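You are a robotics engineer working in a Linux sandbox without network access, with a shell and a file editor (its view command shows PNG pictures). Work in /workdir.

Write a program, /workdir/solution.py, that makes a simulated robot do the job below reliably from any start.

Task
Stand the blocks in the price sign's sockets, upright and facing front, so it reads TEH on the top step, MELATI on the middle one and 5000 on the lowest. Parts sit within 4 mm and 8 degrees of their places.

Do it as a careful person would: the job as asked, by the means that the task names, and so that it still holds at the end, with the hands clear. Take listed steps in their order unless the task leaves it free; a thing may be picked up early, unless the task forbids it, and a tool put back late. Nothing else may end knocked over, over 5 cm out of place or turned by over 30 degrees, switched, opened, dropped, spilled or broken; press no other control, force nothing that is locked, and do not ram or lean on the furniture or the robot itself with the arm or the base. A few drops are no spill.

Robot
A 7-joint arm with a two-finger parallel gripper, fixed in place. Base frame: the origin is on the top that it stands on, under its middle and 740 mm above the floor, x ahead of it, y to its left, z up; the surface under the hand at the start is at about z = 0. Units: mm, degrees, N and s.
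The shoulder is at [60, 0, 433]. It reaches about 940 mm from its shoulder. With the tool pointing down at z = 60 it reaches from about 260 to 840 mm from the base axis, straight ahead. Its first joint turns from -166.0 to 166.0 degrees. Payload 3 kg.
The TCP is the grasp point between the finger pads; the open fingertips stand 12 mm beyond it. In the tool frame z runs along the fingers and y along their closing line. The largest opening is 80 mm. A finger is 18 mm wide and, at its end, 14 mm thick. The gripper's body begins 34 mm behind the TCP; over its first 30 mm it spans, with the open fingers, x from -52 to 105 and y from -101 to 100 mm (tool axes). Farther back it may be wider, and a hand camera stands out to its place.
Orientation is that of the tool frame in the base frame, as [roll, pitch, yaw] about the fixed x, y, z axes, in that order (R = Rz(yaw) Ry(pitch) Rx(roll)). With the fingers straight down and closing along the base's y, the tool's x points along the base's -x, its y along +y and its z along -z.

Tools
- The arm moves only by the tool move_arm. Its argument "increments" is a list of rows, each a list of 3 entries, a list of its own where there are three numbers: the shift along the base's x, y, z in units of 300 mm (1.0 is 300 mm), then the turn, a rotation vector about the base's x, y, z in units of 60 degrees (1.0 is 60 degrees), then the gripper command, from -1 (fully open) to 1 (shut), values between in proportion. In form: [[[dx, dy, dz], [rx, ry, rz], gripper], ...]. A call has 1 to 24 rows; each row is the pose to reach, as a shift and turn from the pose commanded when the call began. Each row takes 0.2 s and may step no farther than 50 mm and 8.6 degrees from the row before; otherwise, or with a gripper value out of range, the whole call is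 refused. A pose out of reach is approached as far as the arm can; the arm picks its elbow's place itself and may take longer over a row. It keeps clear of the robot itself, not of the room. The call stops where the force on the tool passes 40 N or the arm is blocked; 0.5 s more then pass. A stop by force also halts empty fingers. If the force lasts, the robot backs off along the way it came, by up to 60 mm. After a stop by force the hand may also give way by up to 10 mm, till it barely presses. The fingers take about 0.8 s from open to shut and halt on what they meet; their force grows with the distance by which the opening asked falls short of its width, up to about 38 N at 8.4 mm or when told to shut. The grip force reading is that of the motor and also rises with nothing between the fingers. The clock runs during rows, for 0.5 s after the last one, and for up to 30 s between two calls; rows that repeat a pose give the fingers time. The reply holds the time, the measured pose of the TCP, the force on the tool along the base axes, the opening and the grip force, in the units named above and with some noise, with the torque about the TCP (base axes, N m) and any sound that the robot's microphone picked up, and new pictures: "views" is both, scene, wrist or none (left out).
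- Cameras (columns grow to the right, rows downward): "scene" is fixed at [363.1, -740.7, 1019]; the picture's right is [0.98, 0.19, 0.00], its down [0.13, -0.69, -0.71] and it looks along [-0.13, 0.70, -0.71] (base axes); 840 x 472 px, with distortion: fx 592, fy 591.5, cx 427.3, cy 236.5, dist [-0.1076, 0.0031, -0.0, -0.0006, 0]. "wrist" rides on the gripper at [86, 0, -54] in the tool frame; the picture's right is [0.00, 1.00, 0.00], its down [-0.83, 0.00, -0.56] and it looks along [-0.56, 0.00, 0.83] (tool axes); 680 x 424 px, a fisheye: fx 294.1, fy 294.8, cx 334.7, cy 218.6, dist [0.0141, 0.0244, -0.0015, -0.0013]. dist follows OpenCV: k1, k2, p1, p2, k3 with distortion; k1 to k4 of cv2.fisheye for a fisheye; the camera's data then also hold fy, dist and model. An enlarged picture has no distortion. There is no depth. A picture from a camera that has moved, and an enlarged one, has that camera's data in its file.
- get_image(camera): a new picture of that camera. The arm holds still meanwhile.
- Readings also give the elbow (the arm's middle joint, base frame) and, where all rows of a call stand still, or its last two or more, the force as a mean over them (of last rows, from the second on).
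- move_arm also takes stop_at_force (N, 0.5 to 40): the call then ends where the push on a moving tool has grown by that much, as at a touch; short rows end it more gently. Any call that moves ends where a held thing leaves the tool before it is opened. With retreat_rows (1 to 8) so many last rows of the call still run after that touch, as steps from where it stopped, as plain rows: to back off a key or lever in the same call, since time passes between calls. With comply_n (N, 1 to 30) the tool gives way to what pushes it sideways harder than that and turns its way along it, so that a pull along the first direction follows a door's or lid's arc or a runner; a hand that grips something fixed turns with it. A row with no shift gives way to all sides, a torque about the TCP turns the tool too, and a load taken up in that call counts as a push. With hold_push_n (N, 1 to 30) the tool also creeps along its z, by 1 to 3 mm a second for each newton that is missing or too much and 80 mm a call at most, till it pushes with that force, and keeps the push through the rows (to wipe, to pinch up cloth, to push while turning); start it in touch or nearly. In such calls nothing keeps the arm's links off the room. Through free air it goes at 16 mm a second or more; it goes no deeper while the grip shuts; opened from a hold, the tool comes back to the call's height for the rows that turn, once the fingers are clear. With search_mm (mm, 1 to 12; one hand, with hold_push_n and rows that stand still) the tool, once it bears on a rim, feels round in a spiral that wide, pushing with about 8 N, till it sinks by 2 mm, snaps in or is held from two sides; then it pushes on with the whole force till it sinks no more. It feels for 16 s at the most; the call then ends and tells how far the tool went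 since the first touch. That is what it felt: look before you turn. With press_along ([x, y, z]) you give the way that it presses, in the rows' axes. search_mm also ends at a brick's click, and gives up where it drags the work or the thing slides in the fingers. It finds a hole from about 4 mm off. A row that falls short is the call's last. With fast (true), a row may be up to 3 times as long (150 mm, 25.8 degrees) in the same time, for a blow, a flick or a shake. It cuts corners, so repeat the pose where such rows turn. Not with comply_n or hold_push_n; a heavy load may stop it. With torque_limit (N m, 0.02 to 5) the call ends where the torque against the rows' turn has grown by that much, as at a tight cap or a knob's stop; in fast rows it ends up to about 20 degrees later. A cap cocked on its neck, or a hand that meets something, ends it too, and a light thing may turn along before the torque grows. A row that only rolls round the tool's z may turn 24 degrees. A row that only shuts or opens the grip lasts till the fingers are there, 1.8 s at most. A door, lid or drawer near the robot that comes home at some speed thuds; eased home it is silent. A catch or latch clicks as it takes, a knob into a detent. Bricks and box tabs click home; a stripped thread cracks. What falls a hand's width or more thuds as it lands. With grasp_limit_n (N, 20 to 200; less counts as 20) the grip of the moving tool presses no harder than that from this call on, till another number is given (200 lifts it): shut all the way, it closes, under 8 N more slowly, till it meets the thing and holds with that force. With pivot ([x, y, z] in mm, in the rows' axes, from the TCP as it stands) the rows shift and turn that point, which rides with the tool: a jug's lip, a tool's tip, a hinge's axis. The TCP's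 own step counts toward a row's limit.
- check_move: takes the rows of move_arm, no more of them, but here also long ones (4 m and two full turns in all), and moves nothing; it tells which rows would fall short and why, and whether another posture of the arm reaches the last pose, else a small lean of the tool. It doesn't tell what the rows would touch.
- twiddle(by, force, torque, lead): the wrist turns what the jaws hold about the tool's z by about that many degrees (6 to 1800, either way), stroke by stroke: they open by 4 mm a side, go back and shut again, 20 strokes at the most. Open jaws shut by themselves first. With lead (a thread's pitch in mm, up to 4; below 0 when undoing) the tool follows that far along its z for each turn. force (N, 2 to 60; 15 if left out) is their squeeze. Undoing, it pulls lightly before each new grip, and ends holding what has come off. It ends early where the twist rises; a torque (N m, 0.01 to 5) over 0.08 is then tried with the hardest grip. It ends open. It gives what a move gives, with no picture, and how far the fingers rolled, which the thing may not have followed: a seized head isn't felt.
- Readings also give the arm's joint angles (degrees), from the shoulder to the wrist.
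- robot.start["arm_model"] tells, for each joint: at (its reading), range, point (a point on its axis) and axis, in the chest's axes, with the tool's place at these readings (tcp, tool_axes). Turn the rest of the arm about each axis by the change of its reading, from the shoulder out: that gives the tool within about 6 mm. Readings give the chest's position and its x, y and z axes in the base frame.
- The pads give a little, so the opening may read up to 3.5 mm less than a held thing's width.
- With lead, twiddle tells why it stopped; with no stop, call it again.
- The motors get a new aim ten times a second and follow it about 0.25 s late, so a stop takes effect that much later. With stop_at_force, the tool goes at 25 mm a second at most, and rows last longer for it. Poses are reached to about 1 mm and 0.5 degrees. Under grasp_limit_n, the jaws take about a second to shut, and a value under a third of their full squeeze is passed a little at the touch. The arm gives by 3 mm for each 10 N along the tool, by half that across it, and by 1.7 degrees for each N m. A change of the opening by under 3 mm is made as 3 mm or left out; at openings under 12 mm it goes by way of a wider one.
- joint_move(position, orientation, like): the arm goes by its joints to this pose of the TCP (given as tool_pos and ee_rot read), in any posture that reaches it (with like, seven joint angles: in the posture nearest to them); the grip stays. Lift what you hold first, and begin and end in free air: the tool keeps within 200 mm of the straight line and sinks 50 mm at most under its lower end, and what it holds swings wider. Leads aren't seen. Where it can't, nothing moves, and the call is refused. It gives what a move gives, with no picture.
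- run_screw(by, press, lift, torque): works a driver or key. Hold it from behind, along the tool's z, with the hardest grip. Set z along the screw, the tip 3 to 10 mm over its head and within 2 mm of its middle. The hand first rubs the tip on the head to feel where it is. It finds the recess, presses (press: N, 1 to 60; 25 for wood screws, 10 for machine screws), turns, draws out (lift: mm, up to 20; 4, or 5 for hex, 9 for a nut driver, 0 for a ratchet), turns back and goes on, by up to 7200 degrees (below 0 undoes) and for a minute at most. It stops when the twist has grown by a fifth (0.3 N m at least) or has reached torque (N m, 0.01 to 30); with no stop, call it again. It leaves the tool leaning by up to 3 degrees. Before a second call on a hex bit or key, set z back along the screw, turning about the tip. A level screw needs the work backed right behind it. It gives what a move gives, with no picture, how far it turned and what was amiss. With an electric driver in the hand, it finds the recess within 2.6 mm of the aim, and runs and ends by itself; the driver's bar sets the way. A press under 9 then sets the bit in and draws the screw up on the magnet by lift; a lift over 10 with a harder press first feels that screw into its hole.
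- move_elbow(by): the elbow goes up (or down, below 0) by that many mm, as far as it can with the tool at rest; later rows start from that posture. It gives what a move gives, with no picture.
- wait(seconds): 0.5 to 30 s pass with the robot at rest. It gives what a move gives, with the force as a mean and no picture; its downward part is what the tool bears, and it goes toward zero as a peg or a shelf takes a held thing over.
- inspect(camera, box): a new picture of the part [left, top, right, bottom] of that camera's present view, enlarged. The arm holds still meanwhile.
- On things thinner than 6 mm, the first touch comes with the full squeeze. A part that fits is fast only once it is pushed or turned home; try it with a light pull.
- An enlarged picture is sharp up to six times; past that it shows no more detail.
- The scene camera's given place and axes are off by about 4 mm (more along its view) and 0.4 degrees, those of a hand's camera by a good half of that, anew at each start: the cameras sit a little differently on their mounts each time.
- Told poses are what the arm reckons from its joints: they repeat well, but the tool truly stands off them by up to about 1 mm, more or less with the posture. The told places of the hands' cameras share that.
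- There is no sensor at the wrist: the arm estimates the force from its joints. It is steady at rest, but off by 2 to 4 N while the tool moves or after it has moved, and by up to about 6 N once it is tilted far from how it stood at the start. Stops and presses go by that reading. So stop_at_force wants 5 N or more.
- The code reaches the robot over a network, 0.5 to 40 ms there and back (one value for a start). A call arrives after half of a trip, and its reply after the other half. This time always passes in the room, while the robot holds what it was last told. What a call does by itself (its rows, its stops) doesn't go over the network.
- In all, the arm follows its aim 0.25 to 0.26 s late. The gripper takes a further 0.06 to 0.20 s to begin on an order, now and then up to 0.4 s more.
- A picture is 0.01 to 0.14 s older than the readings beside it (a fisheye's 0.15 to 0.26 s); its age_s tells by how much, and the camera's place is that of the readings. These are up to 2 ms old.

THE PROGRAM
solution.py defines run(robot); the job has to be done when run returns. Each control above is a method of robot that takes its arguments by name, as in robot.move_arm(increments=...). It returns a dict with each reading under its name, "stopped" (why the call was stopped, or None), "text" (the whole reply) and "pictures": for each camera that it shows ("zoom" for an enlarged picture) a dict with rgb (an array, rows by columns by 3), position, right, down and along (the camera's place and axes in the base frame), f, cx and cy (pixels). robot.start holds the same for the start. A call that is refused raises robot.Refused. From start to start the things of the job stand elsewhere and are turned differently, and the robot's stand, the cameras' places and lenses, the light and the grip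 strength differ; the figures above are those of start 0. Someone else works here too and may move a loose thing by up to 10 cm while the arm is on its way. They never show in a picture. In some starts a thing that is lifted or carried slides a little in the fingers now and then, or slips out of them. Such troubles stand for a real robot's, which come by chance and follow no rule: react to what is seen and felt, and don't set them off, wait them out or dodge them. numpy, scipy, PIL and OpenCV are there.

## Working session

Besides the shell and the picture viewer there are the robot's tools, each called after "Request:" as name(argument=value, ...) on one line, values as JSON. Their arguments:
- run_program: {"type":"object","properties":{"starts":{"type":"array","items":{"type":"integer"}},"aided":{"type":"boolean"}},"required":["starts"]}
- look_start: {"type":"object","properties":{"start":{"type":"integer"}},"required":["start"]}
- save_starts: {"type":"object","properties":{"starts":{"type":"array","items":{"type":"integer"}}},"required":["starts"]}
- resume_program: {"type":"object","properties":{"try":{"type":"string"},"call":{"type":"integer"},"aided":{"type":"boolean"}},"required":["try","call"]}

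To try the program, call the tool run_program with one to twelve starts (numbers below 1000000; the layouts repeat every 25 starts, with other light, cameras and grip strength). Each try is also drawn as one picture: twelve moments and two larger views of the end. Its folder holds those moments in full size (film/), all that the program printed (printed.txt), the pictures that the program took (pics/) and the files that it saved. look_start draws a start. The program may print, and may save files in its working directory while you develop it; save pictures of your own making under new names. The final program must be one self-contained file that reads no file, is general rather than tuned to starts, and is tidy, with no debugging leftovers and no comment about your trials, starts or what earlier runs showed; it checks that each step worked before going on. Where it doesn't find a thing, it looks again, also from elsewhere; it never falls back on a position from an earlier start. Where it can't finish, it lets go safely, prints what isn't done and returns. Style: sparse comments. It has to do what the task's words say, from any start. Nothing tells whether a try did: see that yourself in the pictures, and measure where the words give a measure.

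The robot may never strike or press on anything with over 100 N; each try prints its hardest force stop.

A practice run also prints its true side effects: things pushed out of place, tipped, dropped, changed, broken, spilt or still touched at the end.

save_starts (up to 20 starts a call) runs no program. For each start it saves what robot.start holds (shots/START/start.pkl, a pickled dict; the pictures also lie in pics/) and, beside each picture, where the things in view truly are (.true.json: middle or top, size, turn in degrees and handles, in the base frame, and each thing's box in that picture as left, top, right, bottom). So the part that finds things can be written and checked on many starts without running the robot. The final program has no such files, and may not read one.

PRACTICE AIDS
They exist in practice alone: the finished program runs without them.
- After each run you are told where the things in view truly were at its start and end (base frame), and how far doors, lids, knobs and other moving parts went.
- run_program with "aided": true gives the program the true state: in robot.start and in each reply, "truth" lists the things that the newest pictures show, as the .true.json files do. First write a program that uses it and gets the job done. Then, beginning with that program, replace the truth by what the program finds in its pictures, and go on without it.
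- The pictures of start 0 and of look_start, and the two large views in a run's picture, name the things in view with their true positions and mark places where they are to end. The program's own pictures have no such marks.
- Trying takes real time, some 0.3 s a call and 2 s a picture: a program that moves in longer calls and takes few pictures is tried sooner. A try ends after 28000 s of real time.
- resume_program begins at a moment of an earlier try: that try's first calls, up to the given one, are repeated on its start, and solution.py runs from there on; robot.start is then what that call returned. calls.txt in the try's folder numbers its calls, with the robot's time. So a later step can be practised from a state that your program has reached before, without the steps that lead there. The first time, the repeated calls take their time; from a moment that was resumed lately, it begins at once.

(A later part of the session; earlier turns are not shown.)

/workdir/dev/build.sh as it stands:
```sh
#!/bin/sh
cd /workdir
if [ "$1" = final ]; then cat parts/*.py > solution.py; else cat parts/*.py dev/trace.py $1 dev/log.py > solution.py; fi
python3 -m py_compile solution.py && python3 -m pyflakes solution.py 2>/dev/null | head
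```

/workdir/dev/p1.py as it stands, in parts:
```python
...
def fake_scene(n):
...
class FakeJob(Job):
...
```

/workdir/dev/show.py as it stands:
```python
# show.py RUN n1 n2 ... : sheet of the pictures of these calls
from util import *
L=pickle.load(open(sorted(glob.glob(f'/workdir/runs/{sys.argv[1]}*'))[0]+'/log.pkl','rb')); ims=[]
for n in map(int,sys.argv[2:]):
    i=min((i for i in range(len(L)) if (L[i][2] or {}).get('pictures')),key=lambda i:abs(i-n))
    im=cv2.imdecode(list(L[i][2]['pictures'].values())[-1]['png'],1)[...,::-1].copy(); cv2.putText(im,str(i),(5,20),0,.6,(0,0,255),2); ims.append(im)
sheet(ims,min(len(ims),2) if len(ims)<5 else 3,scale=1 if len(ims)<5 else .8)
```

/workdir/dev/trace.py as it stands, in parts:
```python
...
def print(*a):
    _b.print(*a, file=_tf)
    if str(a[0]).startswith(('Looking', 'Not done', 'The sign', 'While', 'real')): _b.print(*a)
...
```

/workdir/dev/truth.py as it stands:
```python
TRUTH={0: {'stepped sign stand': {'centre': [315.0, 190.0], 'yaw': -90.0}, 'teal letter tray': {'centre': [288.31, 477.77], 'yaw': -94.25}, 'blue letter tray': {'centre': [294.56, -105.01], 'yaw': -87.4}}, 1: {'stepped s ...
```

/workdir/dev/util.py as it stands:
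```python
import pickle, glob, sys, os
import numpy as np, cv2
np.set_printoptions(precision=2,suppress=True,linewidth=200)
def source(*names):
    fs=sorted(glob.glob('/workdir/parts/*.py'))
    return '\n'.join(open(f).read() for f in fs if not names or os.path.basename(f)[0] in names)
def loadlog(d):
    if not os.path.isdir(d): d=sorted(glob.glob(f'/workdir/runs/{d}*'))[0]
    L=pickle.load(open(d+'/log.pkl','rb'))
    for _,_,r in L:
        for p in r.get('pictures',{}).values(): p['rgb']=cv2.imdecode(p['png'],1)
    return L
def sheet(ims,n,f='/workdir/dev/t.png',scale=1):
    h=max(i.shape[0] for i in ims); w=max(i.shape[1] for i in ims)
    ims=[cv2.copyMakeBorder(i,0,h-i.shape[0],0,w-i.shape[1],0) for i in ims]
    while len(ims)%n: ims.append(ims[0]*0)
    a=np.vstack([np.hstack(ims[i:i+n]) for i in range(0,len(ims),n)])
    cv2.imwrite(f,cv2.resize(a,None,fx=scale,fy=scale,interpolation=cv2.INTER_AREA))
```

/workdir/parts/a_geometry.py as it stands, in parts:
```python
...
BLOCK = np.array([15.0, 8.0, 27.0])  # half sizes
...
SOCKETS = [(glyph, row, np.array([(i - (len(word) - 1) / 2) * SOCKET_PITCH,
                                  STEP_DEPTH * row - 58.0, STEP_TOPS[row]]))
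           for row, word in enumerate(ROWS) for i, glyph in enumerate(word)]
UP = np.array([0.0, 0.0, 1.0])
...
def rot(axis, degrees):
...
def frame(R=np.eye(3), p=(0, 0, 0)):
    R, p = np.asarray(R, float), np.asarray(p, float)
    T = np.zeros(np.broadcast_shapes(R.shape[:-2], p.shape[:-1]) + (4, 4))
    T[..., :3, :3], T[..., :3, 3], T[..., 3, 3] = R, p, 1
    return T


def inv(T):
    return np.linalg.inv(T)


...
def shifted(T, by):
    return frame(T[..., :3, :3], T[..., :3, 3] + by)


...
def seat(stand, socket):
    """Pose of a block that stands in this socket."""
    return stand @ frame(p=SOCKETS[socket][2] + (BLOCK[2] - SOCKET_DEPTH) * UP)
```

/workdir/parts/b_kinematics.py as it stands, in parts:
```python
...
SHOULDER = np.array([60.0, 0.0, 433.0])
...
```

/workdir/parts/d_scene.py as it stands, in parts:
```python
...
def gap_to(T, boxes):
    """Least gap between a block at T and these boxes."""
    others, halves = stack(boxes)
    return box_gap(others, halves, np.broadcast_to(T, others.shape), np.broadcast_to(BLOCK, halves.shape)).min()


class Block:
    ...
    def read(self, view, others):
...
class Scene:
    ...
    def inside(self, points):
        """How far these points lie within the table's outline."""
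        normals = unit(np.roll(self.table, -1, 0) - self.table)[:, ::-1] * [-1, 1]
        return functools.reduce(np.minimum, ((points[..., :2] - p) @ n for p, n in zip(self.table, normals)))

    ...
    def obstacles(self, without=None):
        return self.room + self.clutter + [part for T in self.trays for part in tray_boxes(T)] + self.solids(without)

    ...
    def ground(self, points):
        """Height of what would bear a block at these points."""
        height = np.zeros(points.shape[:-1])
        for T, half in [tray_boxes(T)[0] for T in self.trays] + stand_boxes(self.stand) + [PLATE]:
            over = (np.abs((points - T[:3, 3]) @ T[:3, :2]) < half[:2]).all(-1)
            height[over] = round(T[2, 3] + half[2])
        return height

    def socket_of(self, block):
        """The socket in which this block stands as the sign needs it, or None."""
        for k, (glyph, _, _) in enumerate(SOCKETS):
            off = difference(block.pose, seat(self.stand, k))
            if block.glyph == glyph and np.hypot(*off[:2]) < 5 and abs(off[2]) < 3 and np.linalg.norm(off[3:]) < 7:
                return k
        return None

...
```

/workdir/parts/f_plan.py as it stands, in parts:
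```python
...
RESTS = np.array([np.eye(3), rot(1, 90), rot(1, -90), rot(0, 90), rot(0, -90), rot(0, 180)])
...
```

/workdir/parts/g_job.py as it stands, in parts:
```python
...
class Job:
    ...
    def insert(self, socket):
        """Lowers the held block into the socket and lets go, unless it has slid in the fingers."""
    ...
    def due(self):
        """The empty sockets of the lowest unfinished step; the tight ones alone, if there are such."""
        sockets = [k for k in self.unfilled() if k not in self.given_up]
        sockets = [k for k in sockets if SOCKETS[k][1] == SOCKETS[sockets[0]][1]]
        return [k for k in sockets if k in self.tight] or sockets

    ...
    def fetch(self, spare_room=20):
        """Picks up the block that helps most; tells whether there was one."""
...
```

```bash
cd /workdir/dev; cat p1.py p2.py | cut -c1-260; echo; grep -h -A1 "survey ->" ../runs/02*/trace.txt >/dev/null; python3 - <<'EOF'
import glob,re
# where slipped blocks ended
for f in sorted(glob.glob('/workdir/runs/02*/trace.txt')):
    T=open(f).read(); seen=[]
    for m in re.finditer(r'^      (\w+) [\d.]+ \[(.*?)\] y(\S+) up\[(.*?)\] k=None',T,re.M):
        p=[float(x) for x in m.group(2).split()]; up=[float(x) for x in m.group(4).split(',')]
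        if up[2]<.9 and not any(sum((a-b)**2 for a,b in zip(p,q))<400 for q in seen):
            seen.append(p); print(f.split('/')[-2][9:],m.group(1),[round(x) for x in p],up,end=' | ')
EOF
```

```text
# offline planning of whole jobs on all layouts
import sys,time; sys.path.insert(0,'/workdir/dev')
from util import *
from truth import TRUTH
exec(source())
def P(t,z=0): return frame(rot(2,t['yaw']),[*t['centre'][:2],z])
def fake_scene(n):
    th=TRUTH[n]; sc=Scene.__new__(Scene); sc.stand=P(th['stepped sign stand']); sc.blocks=[]; sc.trays=[]
    for nm,rows in (('teal letter tray',('L0E ','5M0T')),('blue letter tray',(' TA0','HI E'))):
        sc.trays.append(P(th[nm])@frame(p=[0,2.5,0]))
        for j,w in enumerate(rows):
            for i,g in enumerate(w):
                if g!=' ': b=Block(P(th[nm])@frame(p=[(i-1.5)*58,(j-.5)*85,31]),material_of(g)); b.glyph=g; sc.blocks.append(b)
    d=np.subtract(th['teal letter tray']['centre'],th['blue letter tray']['centre']); yaw=round(heading(d)/45)*45-90
    F=frame(rot(2,yaw)); te=(inv(F)@[*th['teal letter tray']['centre'],0,1])
    sc.room=[PLATE,POLE,TABLE,box([590,-1500,0],[2000,1500,1500],F)]
    C=F@frame(p=[te[0]-20,te[1]+265,0]); sc.clutter=[box([-95,-120,0],[95,120,70],C),box([-71,-90,70],[71,90,140],C)]
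    sc.table=apply(F,np.array([[-150,te[1]-950,0],[590,te[1]-950,0],[590,te[1]+280,0],[-150,te[1]+280,0.]]))[:,:2]
    sc.bare=(sc.inside(GRID)>0)
    return sc
Q0=np.array([59.3,5,2,133,0,42,61.5])
class FakeArm:
    joints=Q0; held=None
    camera=frame(np.array([[0,1,0],[-.829,0,-.559],[-.559,0,.829]]).T,[86,0,-54])
    def space(s,o): return Space(o,80)
class FakeJob(Job):
    def __init__(s,sc): s.scene=sc; s.arm=FakeArm(); s.failures=[]; s.given_up=set(); s.rest=None; s.log=[]; s.bad=0; s.find_tight_sockets(); s.log.append(str(s.tight))
    def go(s,q,held=None):
        way=Space(s.scene.room+[EVERYTHING],32,held).route(s.arm.joints,q,8)
        if way is None: s.log.append('NOROUTE'); s.bad+=1
        s.arm.joints=q
    def pick(s,block,plan):
        c,G,play,q=plan; s.go(q); s.scene.blocks.remove(block); T=block.pose@G
        ks=s.sockets_for(block); pl=s.planner(block)
        target,q2=pl.put(inv(G),[seat(s.scene.stand,k) for k in ks] if s.rest is None else [s.rest])
        s.go(q2,inv(G)); block.pose=target; s.scene.blocks.append(block); U=target@G
        ax='xyz'[closing_axis(inv(G))]; t=lambda T:round(np.degrees(np.arcsin(T[2,0])))
        s.log.append(block.glyph+('^' if np.argmin(pl.place_costs(target,G[None],closing_axis(inv(G))[None])) else '')+('' if s.rest is None else '>table%d'%turns_needed(target,block))+('' if ax=='y' and t(T)==0==t(U) and play>10 else '(%s %d/%d%s)'%(ax,t(T),t
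if __name__=='__main__':
  for n in map(int,sys.argv[1:]):
    j=FakeJob(fake_scene(n)); t0=time.time()
    while j.due() and len(j.log)<25 and j.fetch(): pass
    print(n,'left',j.unfilled(),'%.0fs'%(time.time()-t0),' '.join(j.log),flush=True)
from p1 import *
for n in (3,14):
  sc=fake_scene(n); b=[b for b in sc.blocks if b.glyph=='0'][2]; print(b.pose[:3,3],heading(b.pose[:,0]))
  pl=Planner(sc,b,Q0,[]); print(pl.spots())
  tools=b.pose@GRASPS
  for play in (16,7):
    c=pl.clearance_cost(tools,way_up(tools),GRASP_AXES,play,[(b.pose,BLOCK)]); ok=np.nonzero(np.isfinite(c))[0]
    print(play,len(ok))
    seen=set()
    for i in ok[np.argsort((c+GRASP_COSTS)[ok])]:
        if GRASP_DIRECTIONS[i] in seen: continue
        seen.add(GRASP_DIRECTIONS[i]); T=tools[i]; sp=Space(pl.obstacles,40); pe=perch_over(T,inv(GRASPS[i]),UP)
        if play==16 and GRASP_AXES[i]==0 or play==7 and GRASP_AXES[i]==0: print('  ','xyz'[GRASP_AXES[i]],T[:3,2],T[:3,0],GRASPS[i][:3,3],'low %.0f'%sp.posture([T],Q0)[0],'perch %.0f'%sp.posture([pe],Q0)[0],'both %.0f'%sp.posture([pe,T],Q0)[0])
print(forward(Q0)[0][:3,3])

59 0 [301, 384, 8] [-0.89, 0.45, -0.0] | 59 None [578, 122, 32] [0.56, -0.81, 0.17] | 71 0 [725, -295, 17] [-0.28, -0.94, -0.18] | 107 None [336, 659, 16] [0.14, 0.99, 0.0] | 107 None [505, 265, 8] [0.55, -0.83, 0.0] | 107 T [133, 527, 15] [-0.16, -0.99, 0.0] | 120 None [204, -136, 33] [0.02, -0.02, -1.0] | 101 A [62, 537, 8] [0.12, 0.99, 0.0] | 105 None [181, -156, 21] [0.81, -0.58, 0.07] | 106 None [132, -116, 134] [-0.56, -0.02, 0.83] | 1022 T [683, 115, 28] [0.02, 0.01, -1.0] | 
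```

```bash
cd /workdir/dev; cat > mc.py <<'EOF'
from p1 import *
def case(seed):
    rng=np.random.default_rng(seed); n=int(rng.integers(25)); sc=fake_scene(n); k=int(rng.integers(13))
    order=np.concatenate([rng.permutation([i for i in range(13) if SOCKETS[i][1]==r]) for r in range(3)]); loose=list(sc.blocks); rng.shuffle(loose)
    for i in order[:k+1]:
        b=next(b for b in loose if b.glyph==SOCKETS[i][0]); loose.remove(b); src=b.pose; b.pose=seat(sc.stand,i)
    dst=b.pose
    while True:
        p=src[:3,3]+rng.uniform(-.3,1.05).__float__().__max__(0) if False else src[:3,3]+max(rng.uniform(-.4,1.05),0)*(dst-src)[:3,3]+rng.normal(size=3)*55
        R=rot(2,rng.uniform(0,360))@RESTS[rng.choice(6,p=[.05,.17,.17,.27,.27,.07])]; T=frame(R,[p[0],p[1],np.abs(R[2])@BLOCK])
        g=sc.ground(T[None,:3,3])[0]
        if sc.inside(p)<20 or g==100: continue
        for z in ([4,12] if g==4 else [g]):
            U=shifted(T,z*UP)
            if gap_to(U,sc.obstacles(b))>-.1: b.pose=U; return n,sc,b
def solve(seed):
    n,sc,b=case(seed); T=b.pose; j=FakeJob(sc); t0=time.time()
    while j.due() and len(j.log)<25 and sc.socket_of(b) is None and j.fetch(): pass
    loc=(inv(sc.stand)@T)[:3,3]
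    print(seed,'OK ' if sc.socket_of(b) is not None else 'BAD','L%d'%n,b.glyph,T[:3,3].round(),'r%.0f'%np.hypot(*(T[:2,3]-SHOULDER[:2])),'st',loc[:2].round(),'up',T[2,:3].round(),'%.0fs'%(time.time()-t0),' '.join(j.log),flush=True)
if __name__=='__main__':
    for s in eval(sys.argv[1]): solve(s)
EOF
sed -i 's/src\[:3,3\]+rng.uniform(-.3,1.05).__float__().__max__(0) if False else //' mc.py
export OMP_NUM_THREADS=1 OPENBLAS_NUM_THREADS=1; timeout 560 python3 mc.py "range(0,200,2)" > /tmp/mc0.txt 2>&1 & timeout 560 python3 mc.py "range(1,200,2)" > /tmp/mc1.txt 2>&1; wait; cat /tmp/mc?.txt | grep -c OK; cat /tmp/mc?.txt | grep -v " OK " | cut -c1-220; grep -c NOROUTE /tmp/mc?.txt
```

```text
84
62 BAD L11 T [841. 247.   8.] r819 st [-318.  132.] up [0. 1. 0.] 69s [] E T I E H
39 BAD L24 E [ 410. -312.   66.] r468 st [37. -7.] up [ 0. -1.  0.] 30s [] E I
71 BAD L23 0 [180.   8.   8.] r120 st [-104. -128.] up [0. 1. 0.] 50s []
73 BAD L20 E [431.  82.  66.] r380 st [-65. -10.] up [ 0. -1.  0.] 68s [] I A>table0(x 30/30):0 A(y 10/10)
/tmp/mc0.txt:0
/tmp/mc1.txt:0
```

```bash
cd /workdir; dev/build.sh; rm -rf /tmp/parts_v4; cp -r parts /tmp/parts_v4; rm -f dev/sv_0*.pkl dev/hv_0*.pkl
```

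```text
(no output)
```

Request:
run_program(starts=[203,209,219,223,221,213])

```text
start 203: the program ran to its end; ended at 539 s after 276 calls; force stops 1, the hardest at 40 N; side effects: none; picture: runs/029_start203/film.png
truly, at the start (base frame, mm): stepped sign stand middle [279.0, 281.0, 45.0], turned -86.0 degrees; letter block middle [264.0, 31.0, 31.0], turned -86.0 degrees; letter block middle [264.0, 554.0, 31.0], turned -96.0 degrees; letter block middle [345.0, 95.0, 31.0], turned -86.0 degrees; letter block middle [355.0, 602.0, 31.0], turned -96.0 degrees; letter block middle [357.0, -79.0, 31.0], turned -86.0 degrees; letter block middle [277.0, 669.0, 31.0], turned -96.0 degrees; letter block middle [268.0, -27.0, 31.0], turned -86.0 degrees; letter block middle [342.0, 487.0, 31.0], turned -96.0 degrees; letter block middle [349.0, 37.0, 31.0], turned -86.0 degrees; number block middle [361.0, 660.0, 31.0], turned -96.0 degrees; number block middle [271.0, 611.0, 31.0], turned -96.0 degrees; number block middle [272.0, -85.0, 31.0], turned -86.0 degrees; number block middle [349.0, 544.0, 31.0], turned -96.0 degrees; teal letter tray middle [312.0, 578.0, 7.0], turned -96.0 degrees
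truly, at the end (base frame, mm): stepped sign stand middle [279.0, 281.0, 45.0], turned -86.0 degrees; letter block middle [319.0, 322.0, 105.0], turned -86.0 degrees; letter block middle [267.0, 337.0, 73.0], turned -86.0 degrees; letter block middle [324.0, 246.0, 105.0], turned -86.0 degrees; letter block middle [265.0, 376.0, 73.0], turned -86.0 degrees; letter block middle [321.0, 284.0, 105.0], turned -87.0 degrees; letter block middle [270.0, 299.0, 73.0], turned -86.0 degrees; letter block middle [272.0, 262.0, 73.0], turned -86.0 degrees; letter block middle [275.0, 223.0, 73.0], turned -87.0 degrees; letter block middle [277.0, 187.0, 73.0], turned -87.0 degrees; number block middle [218.0, 335.0, 41.0], turned -86.0 degrees; number block middle [223.0, 258.0, 41.0], turned -87.0 degrees; number block middle [225.0, 221.0, 41.0], turned -86.0 degrees; number block middle [220.0, 296.0, 41.0], turned -87.0 degrees; teal letter tray middle [312.0, 578.0, 7.0], turned -96.0 degrees; blue letter tray middle [311.0, 5.0, 7.0], turned -86.0 degrees
The sign reads TEH MELATI 5000.
real 988 s, cpu 63 s, 232 MB

start 209: the program ran to its end; ended at 630 s after 331 calls; force stops 0; side effects: none; picture: runs/029_start209/film.png
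truly, at the start (base frame, mm): stepped sign stand middle [571.0, 116.0, 45.0], turned 126.0 degrees; letter block middle [322.0, 41.0, 31.0], turned -122.0 degrees; letter block middle [663.0, 370.0, 31.0], turned -154.0 degrees; letter block middle [425.0, 45.0, 31.0], turned -122.0 degrees; letter block middle [753.0, 320.0, 31.0], turned -154.0 degrees; letter block middle [332.0, -102.0, 31.0], turned -122.0 degrees; letter block middle [767.0, 421.0, 31.0], turned -154.0 degrees; letter block middle [291.0, -8.0, 31.0], turned -122.0 degrees; letter block middle [649.0, 269.0, 31.0], turned -154.0 degrees; letter block middle [394.0, -4.0, 31.0], turned -122.0 degrees; number block middle [805.0, 345.0, 31.0], turned -154.0 degrees; number block middle [715.0, 396.0, 31.0], turned -154.0 degrees; number block middle [260.0, -57.0, 31.0], turned -122.0 degrees; number block middle [701.0, 294.0, 31.0], turned -154.0 degrees; teal letter tray middle [709.0, 343.0, 7.0], turned -154.0 degrees; blue letter tray middle [345.0, -7.0, 7.0], turned -122.0 degrees
truly, at the end (base frame, mm): stepped sign stand middle [571.0, 116.0, 45.0], turned 126.0 degrees; letter block middle [560.0, 61.0, 105.0], turned 126.0 degrees; letter block middle [611.0, 74.0, 73.0], turned 126.0 degrees; letter block middle [515.0, 122.0, 105.0], turned 126.0 degrees; letter block middle [634.0, 44.0, 73.0], turned 126.0 degrees; letter block middle [537.0, 91.0, 105.0], turned 126.0 degrees; letter block middle [588.0, 105.0, 73.0], turned 126.0 degrees; letter block middle [565.0, 136.0, 73.0], turned 126.0 degrees; letter block middle [544.0, 167.0, 73.0], turned 126.0 degrees; letter block middle [521.0, 197.0, 73.0], turned 126.0 degrees; number block middle [651.0, 103.0, 41.0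], turned 126.0 degrees; number block middle [607.0, 165.0, 41.0], turned 126.0 degrees; number block middle [584.0, 196.0, 41.0], turned 126.0 degrees; number block middle [629.0, 134.0, 41.0], turned 126.0 degrees; teal letter tray middle [709.0, 343.0, 7.0], turned -154.0 degrees; blue letter tray middle [345.0, -7.0, 7.0], turned -122.0 degrees
Looking again: the stand is no longer where it was.
Looking again: the pictures of the stand don't agree.
The sign reads TEH MELATI 5000.
real 1133 s, cpu 100 s, 293 MB

start 219: the program ran to its end; ended at 1307 s after 576 calls; force stops 0; side effects: none; picture: runs/029_start219/film.png
truly, at the start (base frame, mm): stepped sign stand middle [280.0, 393.0, 45.0], turned -98.0 degrees; letter block middle [252.0, 144.0, 31.0], turned -88.0 degrees; letter block middle [264.0, 681.0, 31.0], turned -95.0 degrees; letter block middle [335.0, 206.0, 31.0], turned -88.0 degrees; letter block middle [354.0, 731.0, 31.0], turned -95.0 degrees; letter block middle [342.0, 32.0, 31.0], turned -88.0 degrees; letter block middle [275.0, 796.0, 31.0], turned -95.0 degrees; letter block middle [255.0, 86.0, 31.0], turned -88.0 degrees; letter block middle [343.0, 615.0, 31.0], turned -95.0 degrees; letter block middle [337.0, 148.0, 31.0], turned -88.0 degrees; number block middle [359.0, 788.0, 31.0], turned -95.0 degrees; number block middle [269.0, 739.0, 31.0], turned -95.0 degrees; number block middle [257.0, 28.0, 31.0], turned -88.0 degrees; number block middle [349.0, 673.0, 31.0], turned -95.0 degrees
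truly, at the end (base frame, mm): stepped sign stand middle [280.0, 393.0, 45.0], turned -98.0 degrees; letter block middle [327.0, 425.0, 105.0], turned -97.0 degrees; letter block middle [280.0, 450.0, 73.0], turned -97.0 degrees; letter block middle [317.0, 349.0, 105.0], turned -97.0 degrees; letter block middle [285.0, 488.0, 73.0], turned -97.0 degrees; letter block middle [322.0, 387.0, 105.0], turned -98.0 degrees; letter block middle [275.0, 412.0, 73.0], turned -98.0 degrees; letter block middle [269.0, 375.0, 73.0], turned -97.0 degrees; letter block middle [264.0, 337.0, 73.0], turned -97.0 degrees; letter block middle [260.0, 299.0, 73.0], turned -97.0 degrees; number block middle [230.0, 457.0, 41.0], turned -97.0 degrees; number block middle [225.0, 419.0, 41.0], turned -98.0 degrees; number block middle [220.0, 373.0, 41.0], turned -13.0 degrees; number block middle [60.0, 480.0, 8.0], turned 179.0 degrees; teal letter tray middle [311.0, 706.0, 7.0], turned -96.0 degrees
Looking again: the stand is no longer where it was.
Looking again: the stand is no longer where it was.
Looking again: the stand is no longer where it was.
Looking again: the block has slipped out of the fingers.
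Looking again: the block has slipped out of the fingers.
Looking again: the block has slipped out of the fingers.
Looking again: the block has slipped out of the fingers.
Not done: 0 of 5000, 0 of 5000.
real 2225 s, cpu 547 s, 431 MB

start 223: the program ran to its end; ended at 522 s after 270 calls; force stops 0; side effects: none; picture: runs/029_start223/film.png
truly, at the start (base frame, mm): stepped sign stand middle [306.0, -98.0, 45.0], turned -91.0 degrees; letter block middle [245.0, -373.0, 31.0], turned -83.0 degrees; letter block middle [276.0, 175.0, 31.0], turned -87.0 degrees; letter block middle [323.0, -306.0, 31.0], turned -83.0 degrees; letter block middle [358.0, 237.0, 31.0], turned -87.0 degrees; letter block middle [343.0, -479.0, 31.0], turned -83.0 degrees; letter block middle [270.0, 291.0, 31.0], turned -87.0 degrees; letter block middle [252.0, -431.0, 31.0], turned -83.0 degrees; letter block middle [363.0, 121.0, 31.0], turned -87.0 degrees; letter block middle [330.0, -363.0, 31.0], turned -83.0 degrees; number block middle [355.0, 295.0, 31.0], turned -87.0 degrees; number block middle [273.0, 233.0, 31.0], turned -87.0 degrees; number block middle [259.0, -488.0, 31.0], turned -83.0 degrees; number block middle [360.0, 179.0, 31.0], turned -87.0 degrees; blue letter tray middle [293.0, -397.0, 7.0], turned -83.0 degrees
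truly, at the end (base frame, mm): stepped sign stand middle [306.0, -98.0, 45.0], turned -91.0 degrees; letter block middle [297.0, -155.0, 73.0], turned -91.0 degrees; letter block middle [348.0, -99.0, 105.0], turned -91.0 degrees; letter block middle [347.0, -137.0, 105.0], turned -91.0 degrees; letter block middle [300.0, -3.0, 73.0], turned -91.0 degrees; letter block middle [299.0, -41.0, 73.0], turned -91.0 degrees; letter block middle [298.0, -79.0, 73.0], turned -91.0 degrees; letter block middle [297.0, -118.0, 73.0], turned -91.0 degrees; letter block middle [349.0, -61.0, 105.0], turned -91.0 degrees; letter block middle [297.0, -193.0, 73.0], turned -91.0 degrees; number block middle [249.0, -40.0, 41.0], turned -91.0 degrees; number block middle [247.0, -154.0, 41.0], turned -91.0 degrees; number block middle [248.0, -78.0, 41.0], turned -91.0 degrees; number block middle [248.0, -116.0, 41.0], turned -91.0 degrees; blue letter tray middle [294.0, -397.0, 7.0], turned -83.0 degrees; teal letter tray middle [319.0, 206.0, 7.0], turned -87.0 degrees
The sign reads TEH MELATI 5000.
real 956 s, cpu 69 s, 252 MB

start 221: the program ran to its end; ended at 551 s after 278 calls; force stops 0; side effects: none; picture: runs/029_start221/film.png
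truly, at the start (base frame, mm): stepped sign stand middle [396.0, -299.0, 45.0], turned -175.0 degrees; letter block middle [116.0, -240.0, 31.0], turned -161.0 degrees; letter block middle [680.0, -262.0, 31.0], turned 177.0 degrees; letter block middle [199.0, -301.0, 31.0], turned -161.0 degrees; letter block middle [734.0, -350.0, 31.0], turned 177.0 degrees; letter block middle [34.0, -359.0, 31.0], turned -161.0 degrees; letter block middle [796.0, -268.0, 31.0], turned 177.0 degrees; letter block middle [61.0, -259.0, 31.0], turned -161.0 degrees; letter block middle [618.0, -344.0, 31.0], turned 177.0 degrees; letter block middle [144.0, -320.0, 31.0], turned -161.0 degrees; number block middle [792.0, -352.0, 31.0], turned 177.0 degrees; number block middle [738.0, -265.0, 31.0], turned 177.0 degrees; number block middle [6.0, -279.0, 31.0], turned -161.0 degrees; number block middle [676.0, -347.0, 31.0], turned 177.0 degrees; teal letter tray middle [707.0, -308.0, 7.0], turned 177.0 degrees
truly, at the end (base frame, mm): stepped sign stand middle [396.0, -299.0, 45.0], turned -175.0 degrees; letter block middle [437.0, -338.0, 105.0], turned -175.0 degrees; letter block middle [452.0, -287.0, 73.0], turned -175.0 degrees; letter block middle [361.0, -345.0, 105.0], turned -175.0 degrees; letter block middle [489.0, -284.0, 73.0], turned -176.0 degrees; letter block middle [399.0, -342.0, 105.0], turned -175.0 degrees; letter block middle [414.0, -290.0, 73.0], turned -175.0 degrees; letter block middle [376.0, -293.0, 73.0], turned -175.0 degrees; letter block middle [338.0, -297.0, 73.0], turned -175.0 degrees; letter block middle [300.0, -300.0, 73.0], turned -175.0 degrees; number block middle [448.0, -237.0, 41.0], turned -175.0 degrees; number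 block middle [372.0, -243.0, 41.0], turned -175.0 degrees; number block middle [334.0, -246.0, 41.0], turned -176.0 degrees; number block middle [409.0, -240.0, 41.0], turned -175.0 degrees; blue letter tray middle [103.0, -293.0, 7.0], turned -160.0 degrees; teal letter tray middle [707.0, -308.0, 7.0], turned 177.0 degrees
Looking again: the block has slipped out of the fingers.
The sign reads TEH MELATI 5000.
real 978 s, cpu 68 s, 253 MB

start 213: the program ran to its end; ended at 603 s after 316 calls; force stops 0; side effects: none; picture: runs/029_start213/film.png
truly, at the start (base frame, mm): stepped sign stand middle [305.0, 282.0, 45.0], turned -88.0 degrees; letter block middle [246.0, 34.0, 31.0], turned -84.0 degrees; letter block middle [252.0, 555.0, 31.0], turned -90.0 degrees; letter block middle [325.0, 100.0, 31.0], turned -84.0 degrees; letter block middle [337.0, 613.0, 31.0], turned -90.0 degrees; letter block middle [342.0, -73.0, 31.0], turned -84.0 degrees; letter block middle [253.0, 671.0, 31.0], turned -90.0 degrees; letter block middle [252.0, -24.0, 31.0], turned -84.0 degrees; letter block middle [337.0, 497.0, 31.0], turned -90.0 degrees; letter block middle [331.0, 42.0, 31.0], turned -84.0 degrees; number block middle [338.0, 671.0, 31.0], turned -90.0 degrees; number block middle [252.0, 613.0, 31.0], turned -90.0 degrees; number block middle [257.0, -82.0, 31.0], turned -84.0 degrees; number block middle [337.0, 555.0, 31.0], turned -90.0 degrees; blue letter tray middle [294.0, 9.0, 7.0], turned -84.0 degrees
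truly, at the end (base frame, mm): stepped sign stand middle [305.0, 282.0, 45.0], turned -88.0 degrees; letter block middle [345.0, 321.0, 105.0], turned -88.0 degrees; letter block middle [294.0, 338.0, 73.0], turned -87.0 degrees; letter block middle [349.0, 245.0, 105.0], turned -88.0 degrees; letter block middle [293.0, 376.0, 73.0], turned -88.0 degrees; letter block middle [347.0, 283.0, 105.0], turned -88.0 degrees; letter block middle [296.0, 300.0, 73.0], turned -88.0 degrees; letter block middle [297.0, 262.0, 73.0], turned -88.0 degrees; letter block middle [299.0, 225.0, 73.0], turned -88.0 degrees; letter block middle [301.0, 187.0, 73.0], turned -88.0 degrees; number block middle [245.0, 336.0, 41.0], turned -88.0 degrees; number block middle [249.0, 222.0, 41.0], turned -88.0 degrees; number block middle [248.0, 260.0, 41.0], turned -87.0 degrees; number block middle [247.0, 298.0, 41.0], turned -88.0 degrees; teal letter tray middle [297.0, 584.0, 7.0], turned -90.0 degrees; blue letter tray middle [293.0, 9.0, 7.0], turned -84.0 degrees
Looking again: a block didn't stay where it was put.
The sign reads TEH MELATI 5000.
real 1063 s, cpu 90 s, 276 MB
```

```bash
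cd /workdir; python3 dev/sum.py 029; python3 -c "
import sys; sys.path.insert(0,'dev')
from truth import TRUTH; print(TRUTH[9]['stepped sign stand'])"
```

```text
===== 029_start203 refused 6 looks 6 surveys 2
[49]   held False vs picked [-0.9 -0.3 11.7 -0.   1.1  0. ] ev [0.97, 1.0, 0.99]
[51]   held True vs picked [-1.2 -0.3 11.8 -0.   1.1  0. ] ev [0.99, 1.0, 0.99]
[53]   held True vs picked [-0.9 -0.  11.8 -0.   1.1  0. ] ev [0.99, 0.99, 0.99]
[73] pick t=160 0 [272. -84.  31.] cost 87 y [0. 0. 8.] tilt 10 play 16 q [ -12.   12.  -26.  154. -150.  -25.   18.] rest [ 60. 480.  27.] y45.0 up[0.0, 0.0, 1.0]
[105] let_go block off [-0.1  0.   4.7  0.   0.  -0.1] force [-0.3, 0.1, -0.9] press True
The sign reads TEH MELATI 5000.
real 988 s, cpu 63 s, 232 MB
least evidence refit/stand/held [0.59, 0.52, 0.42]
===== 029_start209 refused 10 looks 13 surveys 4
[45] let_go block off [0.4 0.3 4.6 0.  0.1 0.1] force [1.8, 0.0, 1.1] press True
[84] pick t=164 0 [260. -56.  31.] cost 114 x [ 0.   6.5 21. ] tilt 30 play 16 q [-20. -10.  -1. 169.   8.  50.   6.] rest [380. 360.  27.] y-45.0 up[0.0, 0.0, 1.0]
   after [162] pick t=326 A [291.  -7.  31.] cost 90 y [ 0.  0. 15.] tilt 10 play 16 q [-19.  12.  33. 153. 150. -27. -
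Looking again: the stand is no longer where it was.
   after [289] pick t=550 H [425.  46.  32.] cost 28 y [ 0.  0. 15.] tilt 2 play 16 q [  4.   0.   3. 164.  -2.  13. -4
Looking again: the pictures of the stand don't agree.
The sign reads TEH MELATI 5000.
real 1133 s, cpu 100 s, 293 MB
least evidence refit/stand/held [0.83, 0.35, 0.44]
===== 029_start213 refused 8 looks 17 surveys 4
      None 0.76 [248.2  33.9  33.3] y95.0 up[-0.04, -0.0, 1.0] k=None
[212] let_go block off [ 0.3 -0.3  5.   0.  -0.2 -0.1] force [0.2, -1.1, 1.1] press True
[241]   refit T False [0. 0. 0. 0. 0. 0.] ev [0.84, 0.61, 0.57]
   after [219] pick t=438 T [247.  35.  31.] cost 105 x [0. 0. 8.] tilt 10 play 16 q [-44.  18.  63. 158. 150. -27.  42
Looking again: a block didn't stay where it was put.
The sign reads TEH MELATI 5000.
real 1063 s, cpu 90 s, 276 MB
least evidence refit/stand/held [0.57, 0.67, 0.65]
===== 029_start219 refused 5 looks 64 surveys 13
[27]   refit 0 True [ 0.8  4.8  0.  -0.   0.  -0.4] ev [0.98, 0.96, 0.95]
[33]   held True vs picked [-0.3 -2.2 -0.8 -0.   0.  -0. ] ev [1.0, 1.0, 1.0]
   after [24] pick t=47 0 [346. 671.  31.] cost 34 y [ 0.  0. 21.] tilt 0 play 16 q [  58.   48.   11.   81.  -11.   52
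Looking again: the stand is no longer where it was.
[65]   held True vs picked [-0.1 -3.5 -0.9 -0.   0.  -0. ] ev [1.0, 1.0, 1.0]
   after [24] pick t=47 0 [346. 671.  31.] cost 34 y [ 0.  0. 21.] tilt 0 play 16 q [  58.   48.   11.   81.  -11.   52
Looking again: the stand is no longer where it was.
      None 0.76 [254.5  25.6  31. ] y-88.2 up[-0.0, -0.0, 1.0] k=None
      None 0.76 [253.7  89.6  27.5] y91.8 up[-0.01, -0.01, 1.0] k=None
   after [24] pick t=47 0 [346. 671.  31.] cost 34 y [ 0.  0. 21.] tilt 0 play 16 q [  58.   48.   11.   81.  -11.   52
Looking again: the stand is no longer where it was.
   after [24] pick t=47 0 [346. 671.  31.] cost 34 y [ 0.  0. 21.] tilt 0 play 16 q [  58.   48.   11.   81.  -11.   52
Looking again: the block has slipped out of the fingers.
      None 0.76 [225.6 473.7  34. ] y161.3 up[0.32, 0.95, 0.0] k=None
   after [174] pick t=367 0 [257.  28.  31.] cost 140 x [ 0.   6.5 21. ] tilt 20 play 16 q [125.  72. -90. 171.  72.  8
Looking again: the block has slipped out of the fingers.
      None 0.76 [225.3 474.5  34. ] y160.7 up[0.33, 0.94, 0.0] k=None
[205] pick t=429 None [225. 474.  34.] cost 78 z [12.  9.  0.] tilt 0 play 16 q [ 75.  21.  -2. 136.   2.  23.  90.] rest [ 60. 480.   8.] y180.0 up[0.0, 1.0, 0.0]
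[220] pick t=490 5 [359. 789.  31.] cost 144 y [ 0.  0. 21.] tilt 40 play 16 q [ 57.  61.  17.  74.   8.   9. -33.] rest [520. 320.  27.] y-135.0 up[0.0, 0.0, 1.0]
      None 0.76 [ 60.4 480.1   8. ] y-0.5 up[-0.01, -1.0, 0.0] k=None
      None 0.76 [ 60.4 480.2   8. ] y-0.7 up[-0.01, -1.0, 0.0] k=None
      None 0.76 [ 60.3 480.2   8. ] y-0.6 up[-0.01, -1.0, 0.0] k=None
      None 0.76 [ 59.8 480.1   8. ] y-0.6 up[-0.01, -1.0, 0.0] k=None
   after [418] pick t=1011 T [340. 617.  31.] cost 24 y [ 0.  0. 15.] tilt 0 play 16 q [  60.   40.    7.   97.   -6.  
Looking again: the block has slipped out of the fingers.
      None 0.76 [ 60.5 480.4   8. ] y179.3 up[0.01, 1.0, -0.0] k=None
   after [515] pick t=1197 H [336. 205.  31.] cost 20 y [ 6.  0. 15.] tilt 0 play 16 q [ 50.  -2. -15. 167.  -2.  16. -
Looking again: the block has slipped out of the fingers.
      None 0.76 [ 60.2 480.4   8. ] y-0.7 up[-0.01, -1.0, 0.0] k=None
      None 0.76 [ 59.7 480.2   8. ] y-0.5 up[-0.01, -1.0, -0.0] k=None
Not done: 0 of 5000, 0 of 5000.
real 2225 s, cpu 547 s, 431 MB
least evidence refit/stand/held [0.74, 0.09, 0.57]
===== 029_start221 refused 4 looks 10 surveys 3
   after [19] pick t=38 5 [ 793. -355.   31.] cost 120 y [ 6.  0. 24.] tilt 20 play 16 q [-31.  56.   6.  72.   7.  34.
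Looking again: the block has slipped out of the fingers.
[50]   refit 5 True [-5.8  4.2  0.   0.   0.  -0.3] ev [0.98, 0.98, 0.97]
[60] let_go block off [-0.1  0.7  4.5 -0.1 -0.1 -0.1] force [-0.7, 0.5, 0.1] press True
[117]   refit M True [-4.5  3.7  0.   0.   0.  -0.5] ev [0.99, 1.0, 0.97]
The sign reads TEH MELATI 5000.
real 978 s, cpu 68 s, 253 MB
least evidence refit/stand/held [0.86, 0.4, 0.56]
===== 029_start223 refused 11 looks 6 surveys 2
[21]   survey -> stand [306.2 -98.2   0. ] y-91.0 up[-0.0, 0.0, 1.0] tight [0] reseat [2.0
The sign reads TEH MELATI 5000.
real 956 s, cpu 69 s, 252 MB
least evidence refit/stand/held [0.89, 0.63, 0.43]
{'centre': [571.0, 116.0], 'yaw': 126.0}
```

View /workdir/runs/029_start219/film.png

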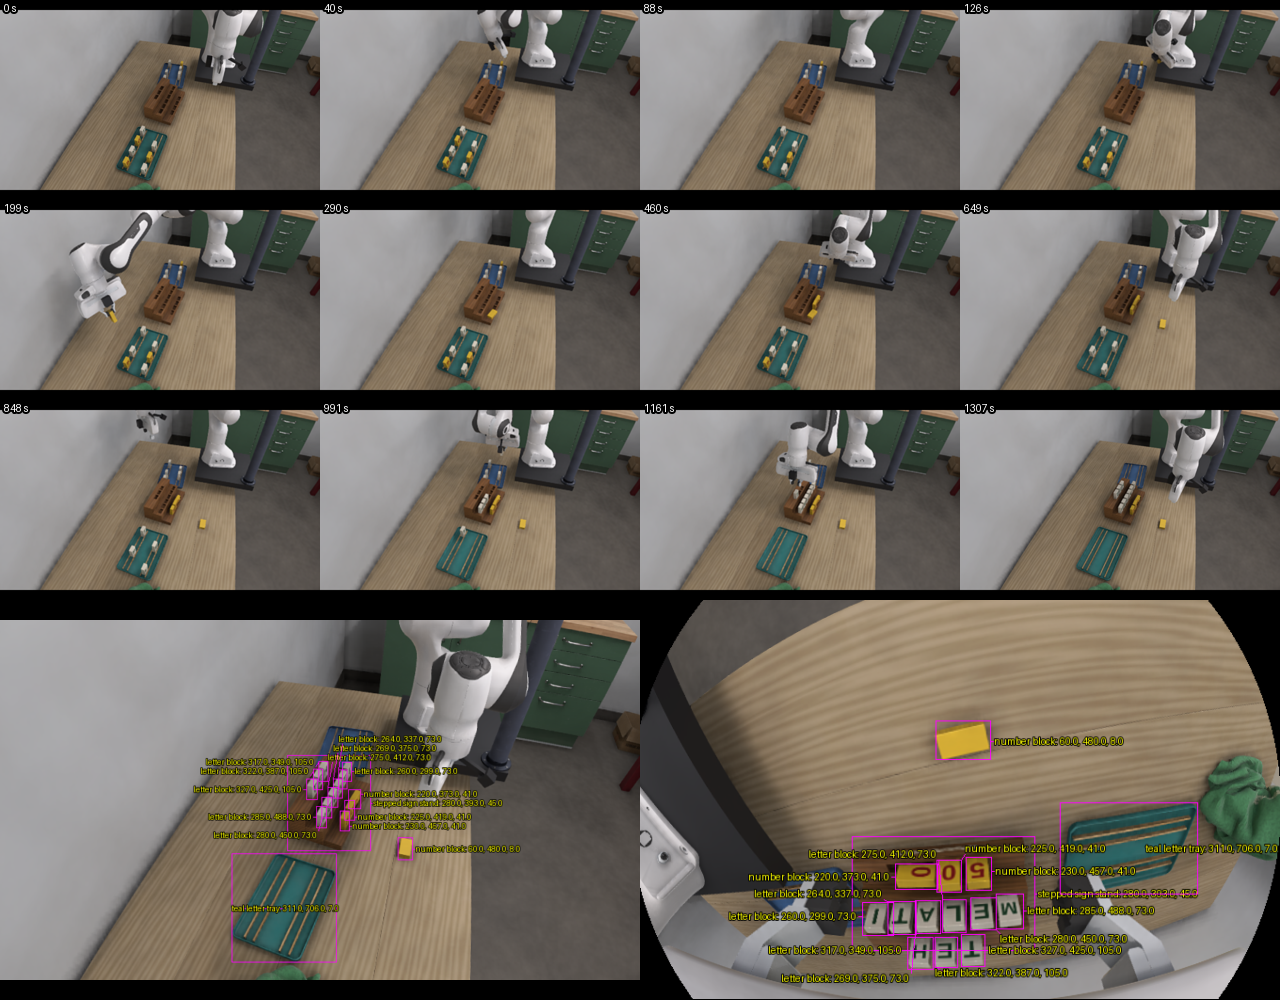

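```bash
cd /workdir; cp runs/029_start219/log.pkl /tmp/log219.pkl; ls -la /tmp/log219.pkl; grep -E "survey ->|  stand \[|Looking|^      (0|None|5) .*k=None| pick " runs/029_start219/trace.txt | sed 's/ up\[-\?0.0, -\?0.0, 1.0\]//g; s/trays.*wall/wall/' | cut -c1-170 | head -64; python3 dev/show.py 029_start219 2 4 6 8 10 33
```

```text
-rw-r--r-- 1 agent agent 126705107 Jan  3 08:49 /tmp/log219.pkl
[24]   survey -> stand [282.1 388.9   0. ] y-97.5 tight [] reseat [-0.99, 0.78, 0.74, -0.12, -0.13, -0.04] wall 681 y90
      5 0.93 [356.  786.4  31. ] y-96.0 k=None
      0 0.95 [345.5 671.1  31. ] y-95.4 k=None
      0 0.93 [265.9 735.9  31. ] y-95.1 k=None
[24] pick t=47 0 [346. 671.  31.] cost 34 y [ 0.  0. 21.] tilt 0 play 16 q [  58.   48.   11.   81.  -11.   52. -192.] rest None
[33]   stand [0. 0. 0.] ev [0.11, 0.38, 0.15]
Looking again: the stand is no longer where it was.
[63]   survey -> stand [283.5 388.3   0. ] y-97.6 tight [] reseat [-2.3, 0.65, 0.51, -0.11, -0.17, -0.02] wall 680 y90
      0 0.82 [262.7 735.4  31. ] y-95.8 k=None
      5 0.93 [352.9 784.8  31. ] y-96.0 k=None
      0 0.93 [255.9  26.7  39.1] y-86.9 up[-0.01, 0.02, 1.0] k=None
[65]   stand [0. 0. 0.] ev [0.09, 0.39, 0.14]
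Looking again: the stand is no longer where it was.
[128]   survey -> stand [283.7 388.2   0. ] y-97.6 tight [] reseat [-2.19, 0.99, 0.67, -0.12, -0.19, -0.01] wall 680 y90
      0 0.93 [262.9 734.7  32.7] y-95.9 up[-0.01, -0.0, 1.0] k=None
      5 0.93 [353.4 784.7  31. ] y-96.3 k=None
      None 0.76 [254.5  25.6  31. ] y-88.2 k=None
      None 0.76 [253.7  89.6  27.5] y91.8 up[-0.01, -0.01, 1.0] k=None
[130]   stand [0. 0. 0.] ev [0.1, 0.45, 0.15]
Looking again: the stand is no longer where it was.
Looking again: the block has slipped out of the fingers.
[159]   survey -> stand [280.1 392.1   0. ] y-97.7 tight [] reseat [0.96, 2.25, 2.33, -0.2, -0.04, 0.13] wall 685 y90
      None 0.76 [225.6 473.7  34. ] y161.3 up[0.32, 0.95, 0.0] k=None
      0 0.94 [267.7 739.2  31. ] y-96.0 k=None
      5 0.94 [358.3 788.7  31. ] y-93.9 k=None
      0 0.94 [257.4  27.8  31. ] y-87.4 k=None
[159] pick t=329 0 [268. 739.  31.] cost 35 y [ 0.  0. 21.] tilt 0 play 16 q [73. 56.  2. 65. -2. 59. -9.] rest None
[167]   stand [ 0.4 -0.4  0.1] ev [0.95, 0.94, 0.96]
[169]   stand [0. 0. 0.] ev [0.79, 0.92, 0.78]
[174]   stand [-0.   0.1 -0.1] ev [0.96, 0.95, 0.96]
[174] pick t=367 0 [257.  28.  31.] cost 140 x [ 0.   6.5 21. ] tilt 20 play 16 q [125.  72. -90. 171.  72.  86. -45.] rest None
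Looking again: the block has slipped out of the fingers.
[205]   survey -> stand [280.  392.6   0. ] y-97.5 tight [] reseat [0.95, 2.69, 2.28, -0.19, 0.01, 0.03] wall 685 y90
      None 0.76 [225.3 474.5  34. ] y160.7 up[0.33, 0.94, 0.0] k=None
      0 0.93 [220.5 372.9  41. ] y14.8 up[0.21, 0.98, -0.0] k=None
      5 0.93 [358.5 789.   31. ] y-93.9 k=None
[205] pick t=429 None [225. 474.  34.] cost 78 z [12.  9.  0.] tilt 0 play 16 q [ 75.  21.  -2. 136.   2.  23.  90.] rest [ 60. 480.   8.] y180.0 up[0.0, 1.0, 0.0]
[220] pick t=490 5 [359. 789.  31.] cost 144 y [ 0.  0. 21.] tilt 40 play 16 q [ 57.  61.  17.  74.   8.   9. -33.] rest [520. 320.  27.] y-135.0
[235] pick t=552 5 [520. 320.  27.] cost 30 y [ 0.  0. 21.] tilt 0 play 16 q [  39.   23.   -4.  125.    3.   32. -192.] rest None
[244]   stand [0.7 0.5 0.2] ev [0.89, 0.95, 0.96]
[246]   stand [0. 0. 0.] ev [0.91, 0.85, 0.64]
[251]   stand [-0.   0.2 -0.1] ev [0.85, 0.97, 0.95]
[275]   survey -> stand [280.1 392.3   0. ] y-97.5 tight [] reseat [0.84, 2.69, 2.5, -0.19, 0.02, 0.02] wall 680 y90
      0 0.94 [220.7 372.7  41. ] y-72.9 up[0.21, 0.98, 0.0] k=None
      None 0.76 [ 60.4 480.1   8. ] y-0.5 up[-0.01, -1.0, 0.0] k=None
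[304]   survey -> stand [280.3 392.8   0. ] y-97.7 tight [] reseat [0.93, 2.74, 2.58, -0.2, -0.0, 0.09] wall 685 y90
      0 0.94 [220.9 373.   41. ] y-69.9 up[0.21, 0.98, 0.0] k=None
      None 0.76 [ 60.4 480.2   8. ] y-0.7 up[-0.01, -1.0, 0.0] k=None
[329]   survey -> stand [280.1 392.5   0. ] y-97.4 tight [] reseat [0.77, 2.8, 2.25, -0.16, 0.05, -0.01] wall 680 y90
      0 0.93 [220.8 373.   41. ] y175.4 up[0.22, 0.98, 0.0] k=None
      None 0.76 [ 60.3 480.2   8. ] y-0.6 up[-0.01, -1.0, 0.0] k=None
[352]   survey -> stand [280.  392.2   0. ] y-97.4 tight [] reseat [0.81, 2.49, 2.26, -0.18, 0.01, -0.0] wall 688 y90
      0 0.94 [221.  372.5  41. ] y-2.0 up[0.21, 0.98, -0.0] k=None
      None 0.76 [ 59.8 480.1   8. ] y-0.6 up[-0.01, -1.0, 0.0] k=None
[352] pick t=875 M [351. 731.  33.] cost 38 y [ 0.  0. 15.] tilt 12 play 16 q [ 69.  54.  -1.  74.   3.  40. -18.] rest None
[361]   stand [ 0.4 -0.5 -0. ] ev [0.96, 0.93, 0.95]
[363]   stand [0. 0. 0.] ev [0.94, 0.89, 0.96]
[368]   stand [ 0.2 -0.2 -0. ] ev [0.93, 0.94, 0.94]
[368] pick t=910 E [261. 681.  31.] cost 12 y [ 0.  0. 15.] tilt 0 play 16 q [74. 45. -1. 87.  1. 48. -9.] rest None
[377]   stand [-0.2  0.1 -0. ] ev [0.89, 0.86, 0.89]
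[379]   stand [0. 0. 0.] ev [0.91, 0.88, 0.96]
[384]   stand [ 0.1  0.3 -0.1] ev [0.94, 0.87, 0.93]
[384] pick t=941 L [273. 797.  31.] cost 56 y [ 6.  0. 15.] tilt 20 play 16 q [ 72.  58.   4.  69.   1.  33. -12.] rest None
[393]   stand [-0.2 -0.3  0.1] ev [0.85, 0.85, 0.89]
```

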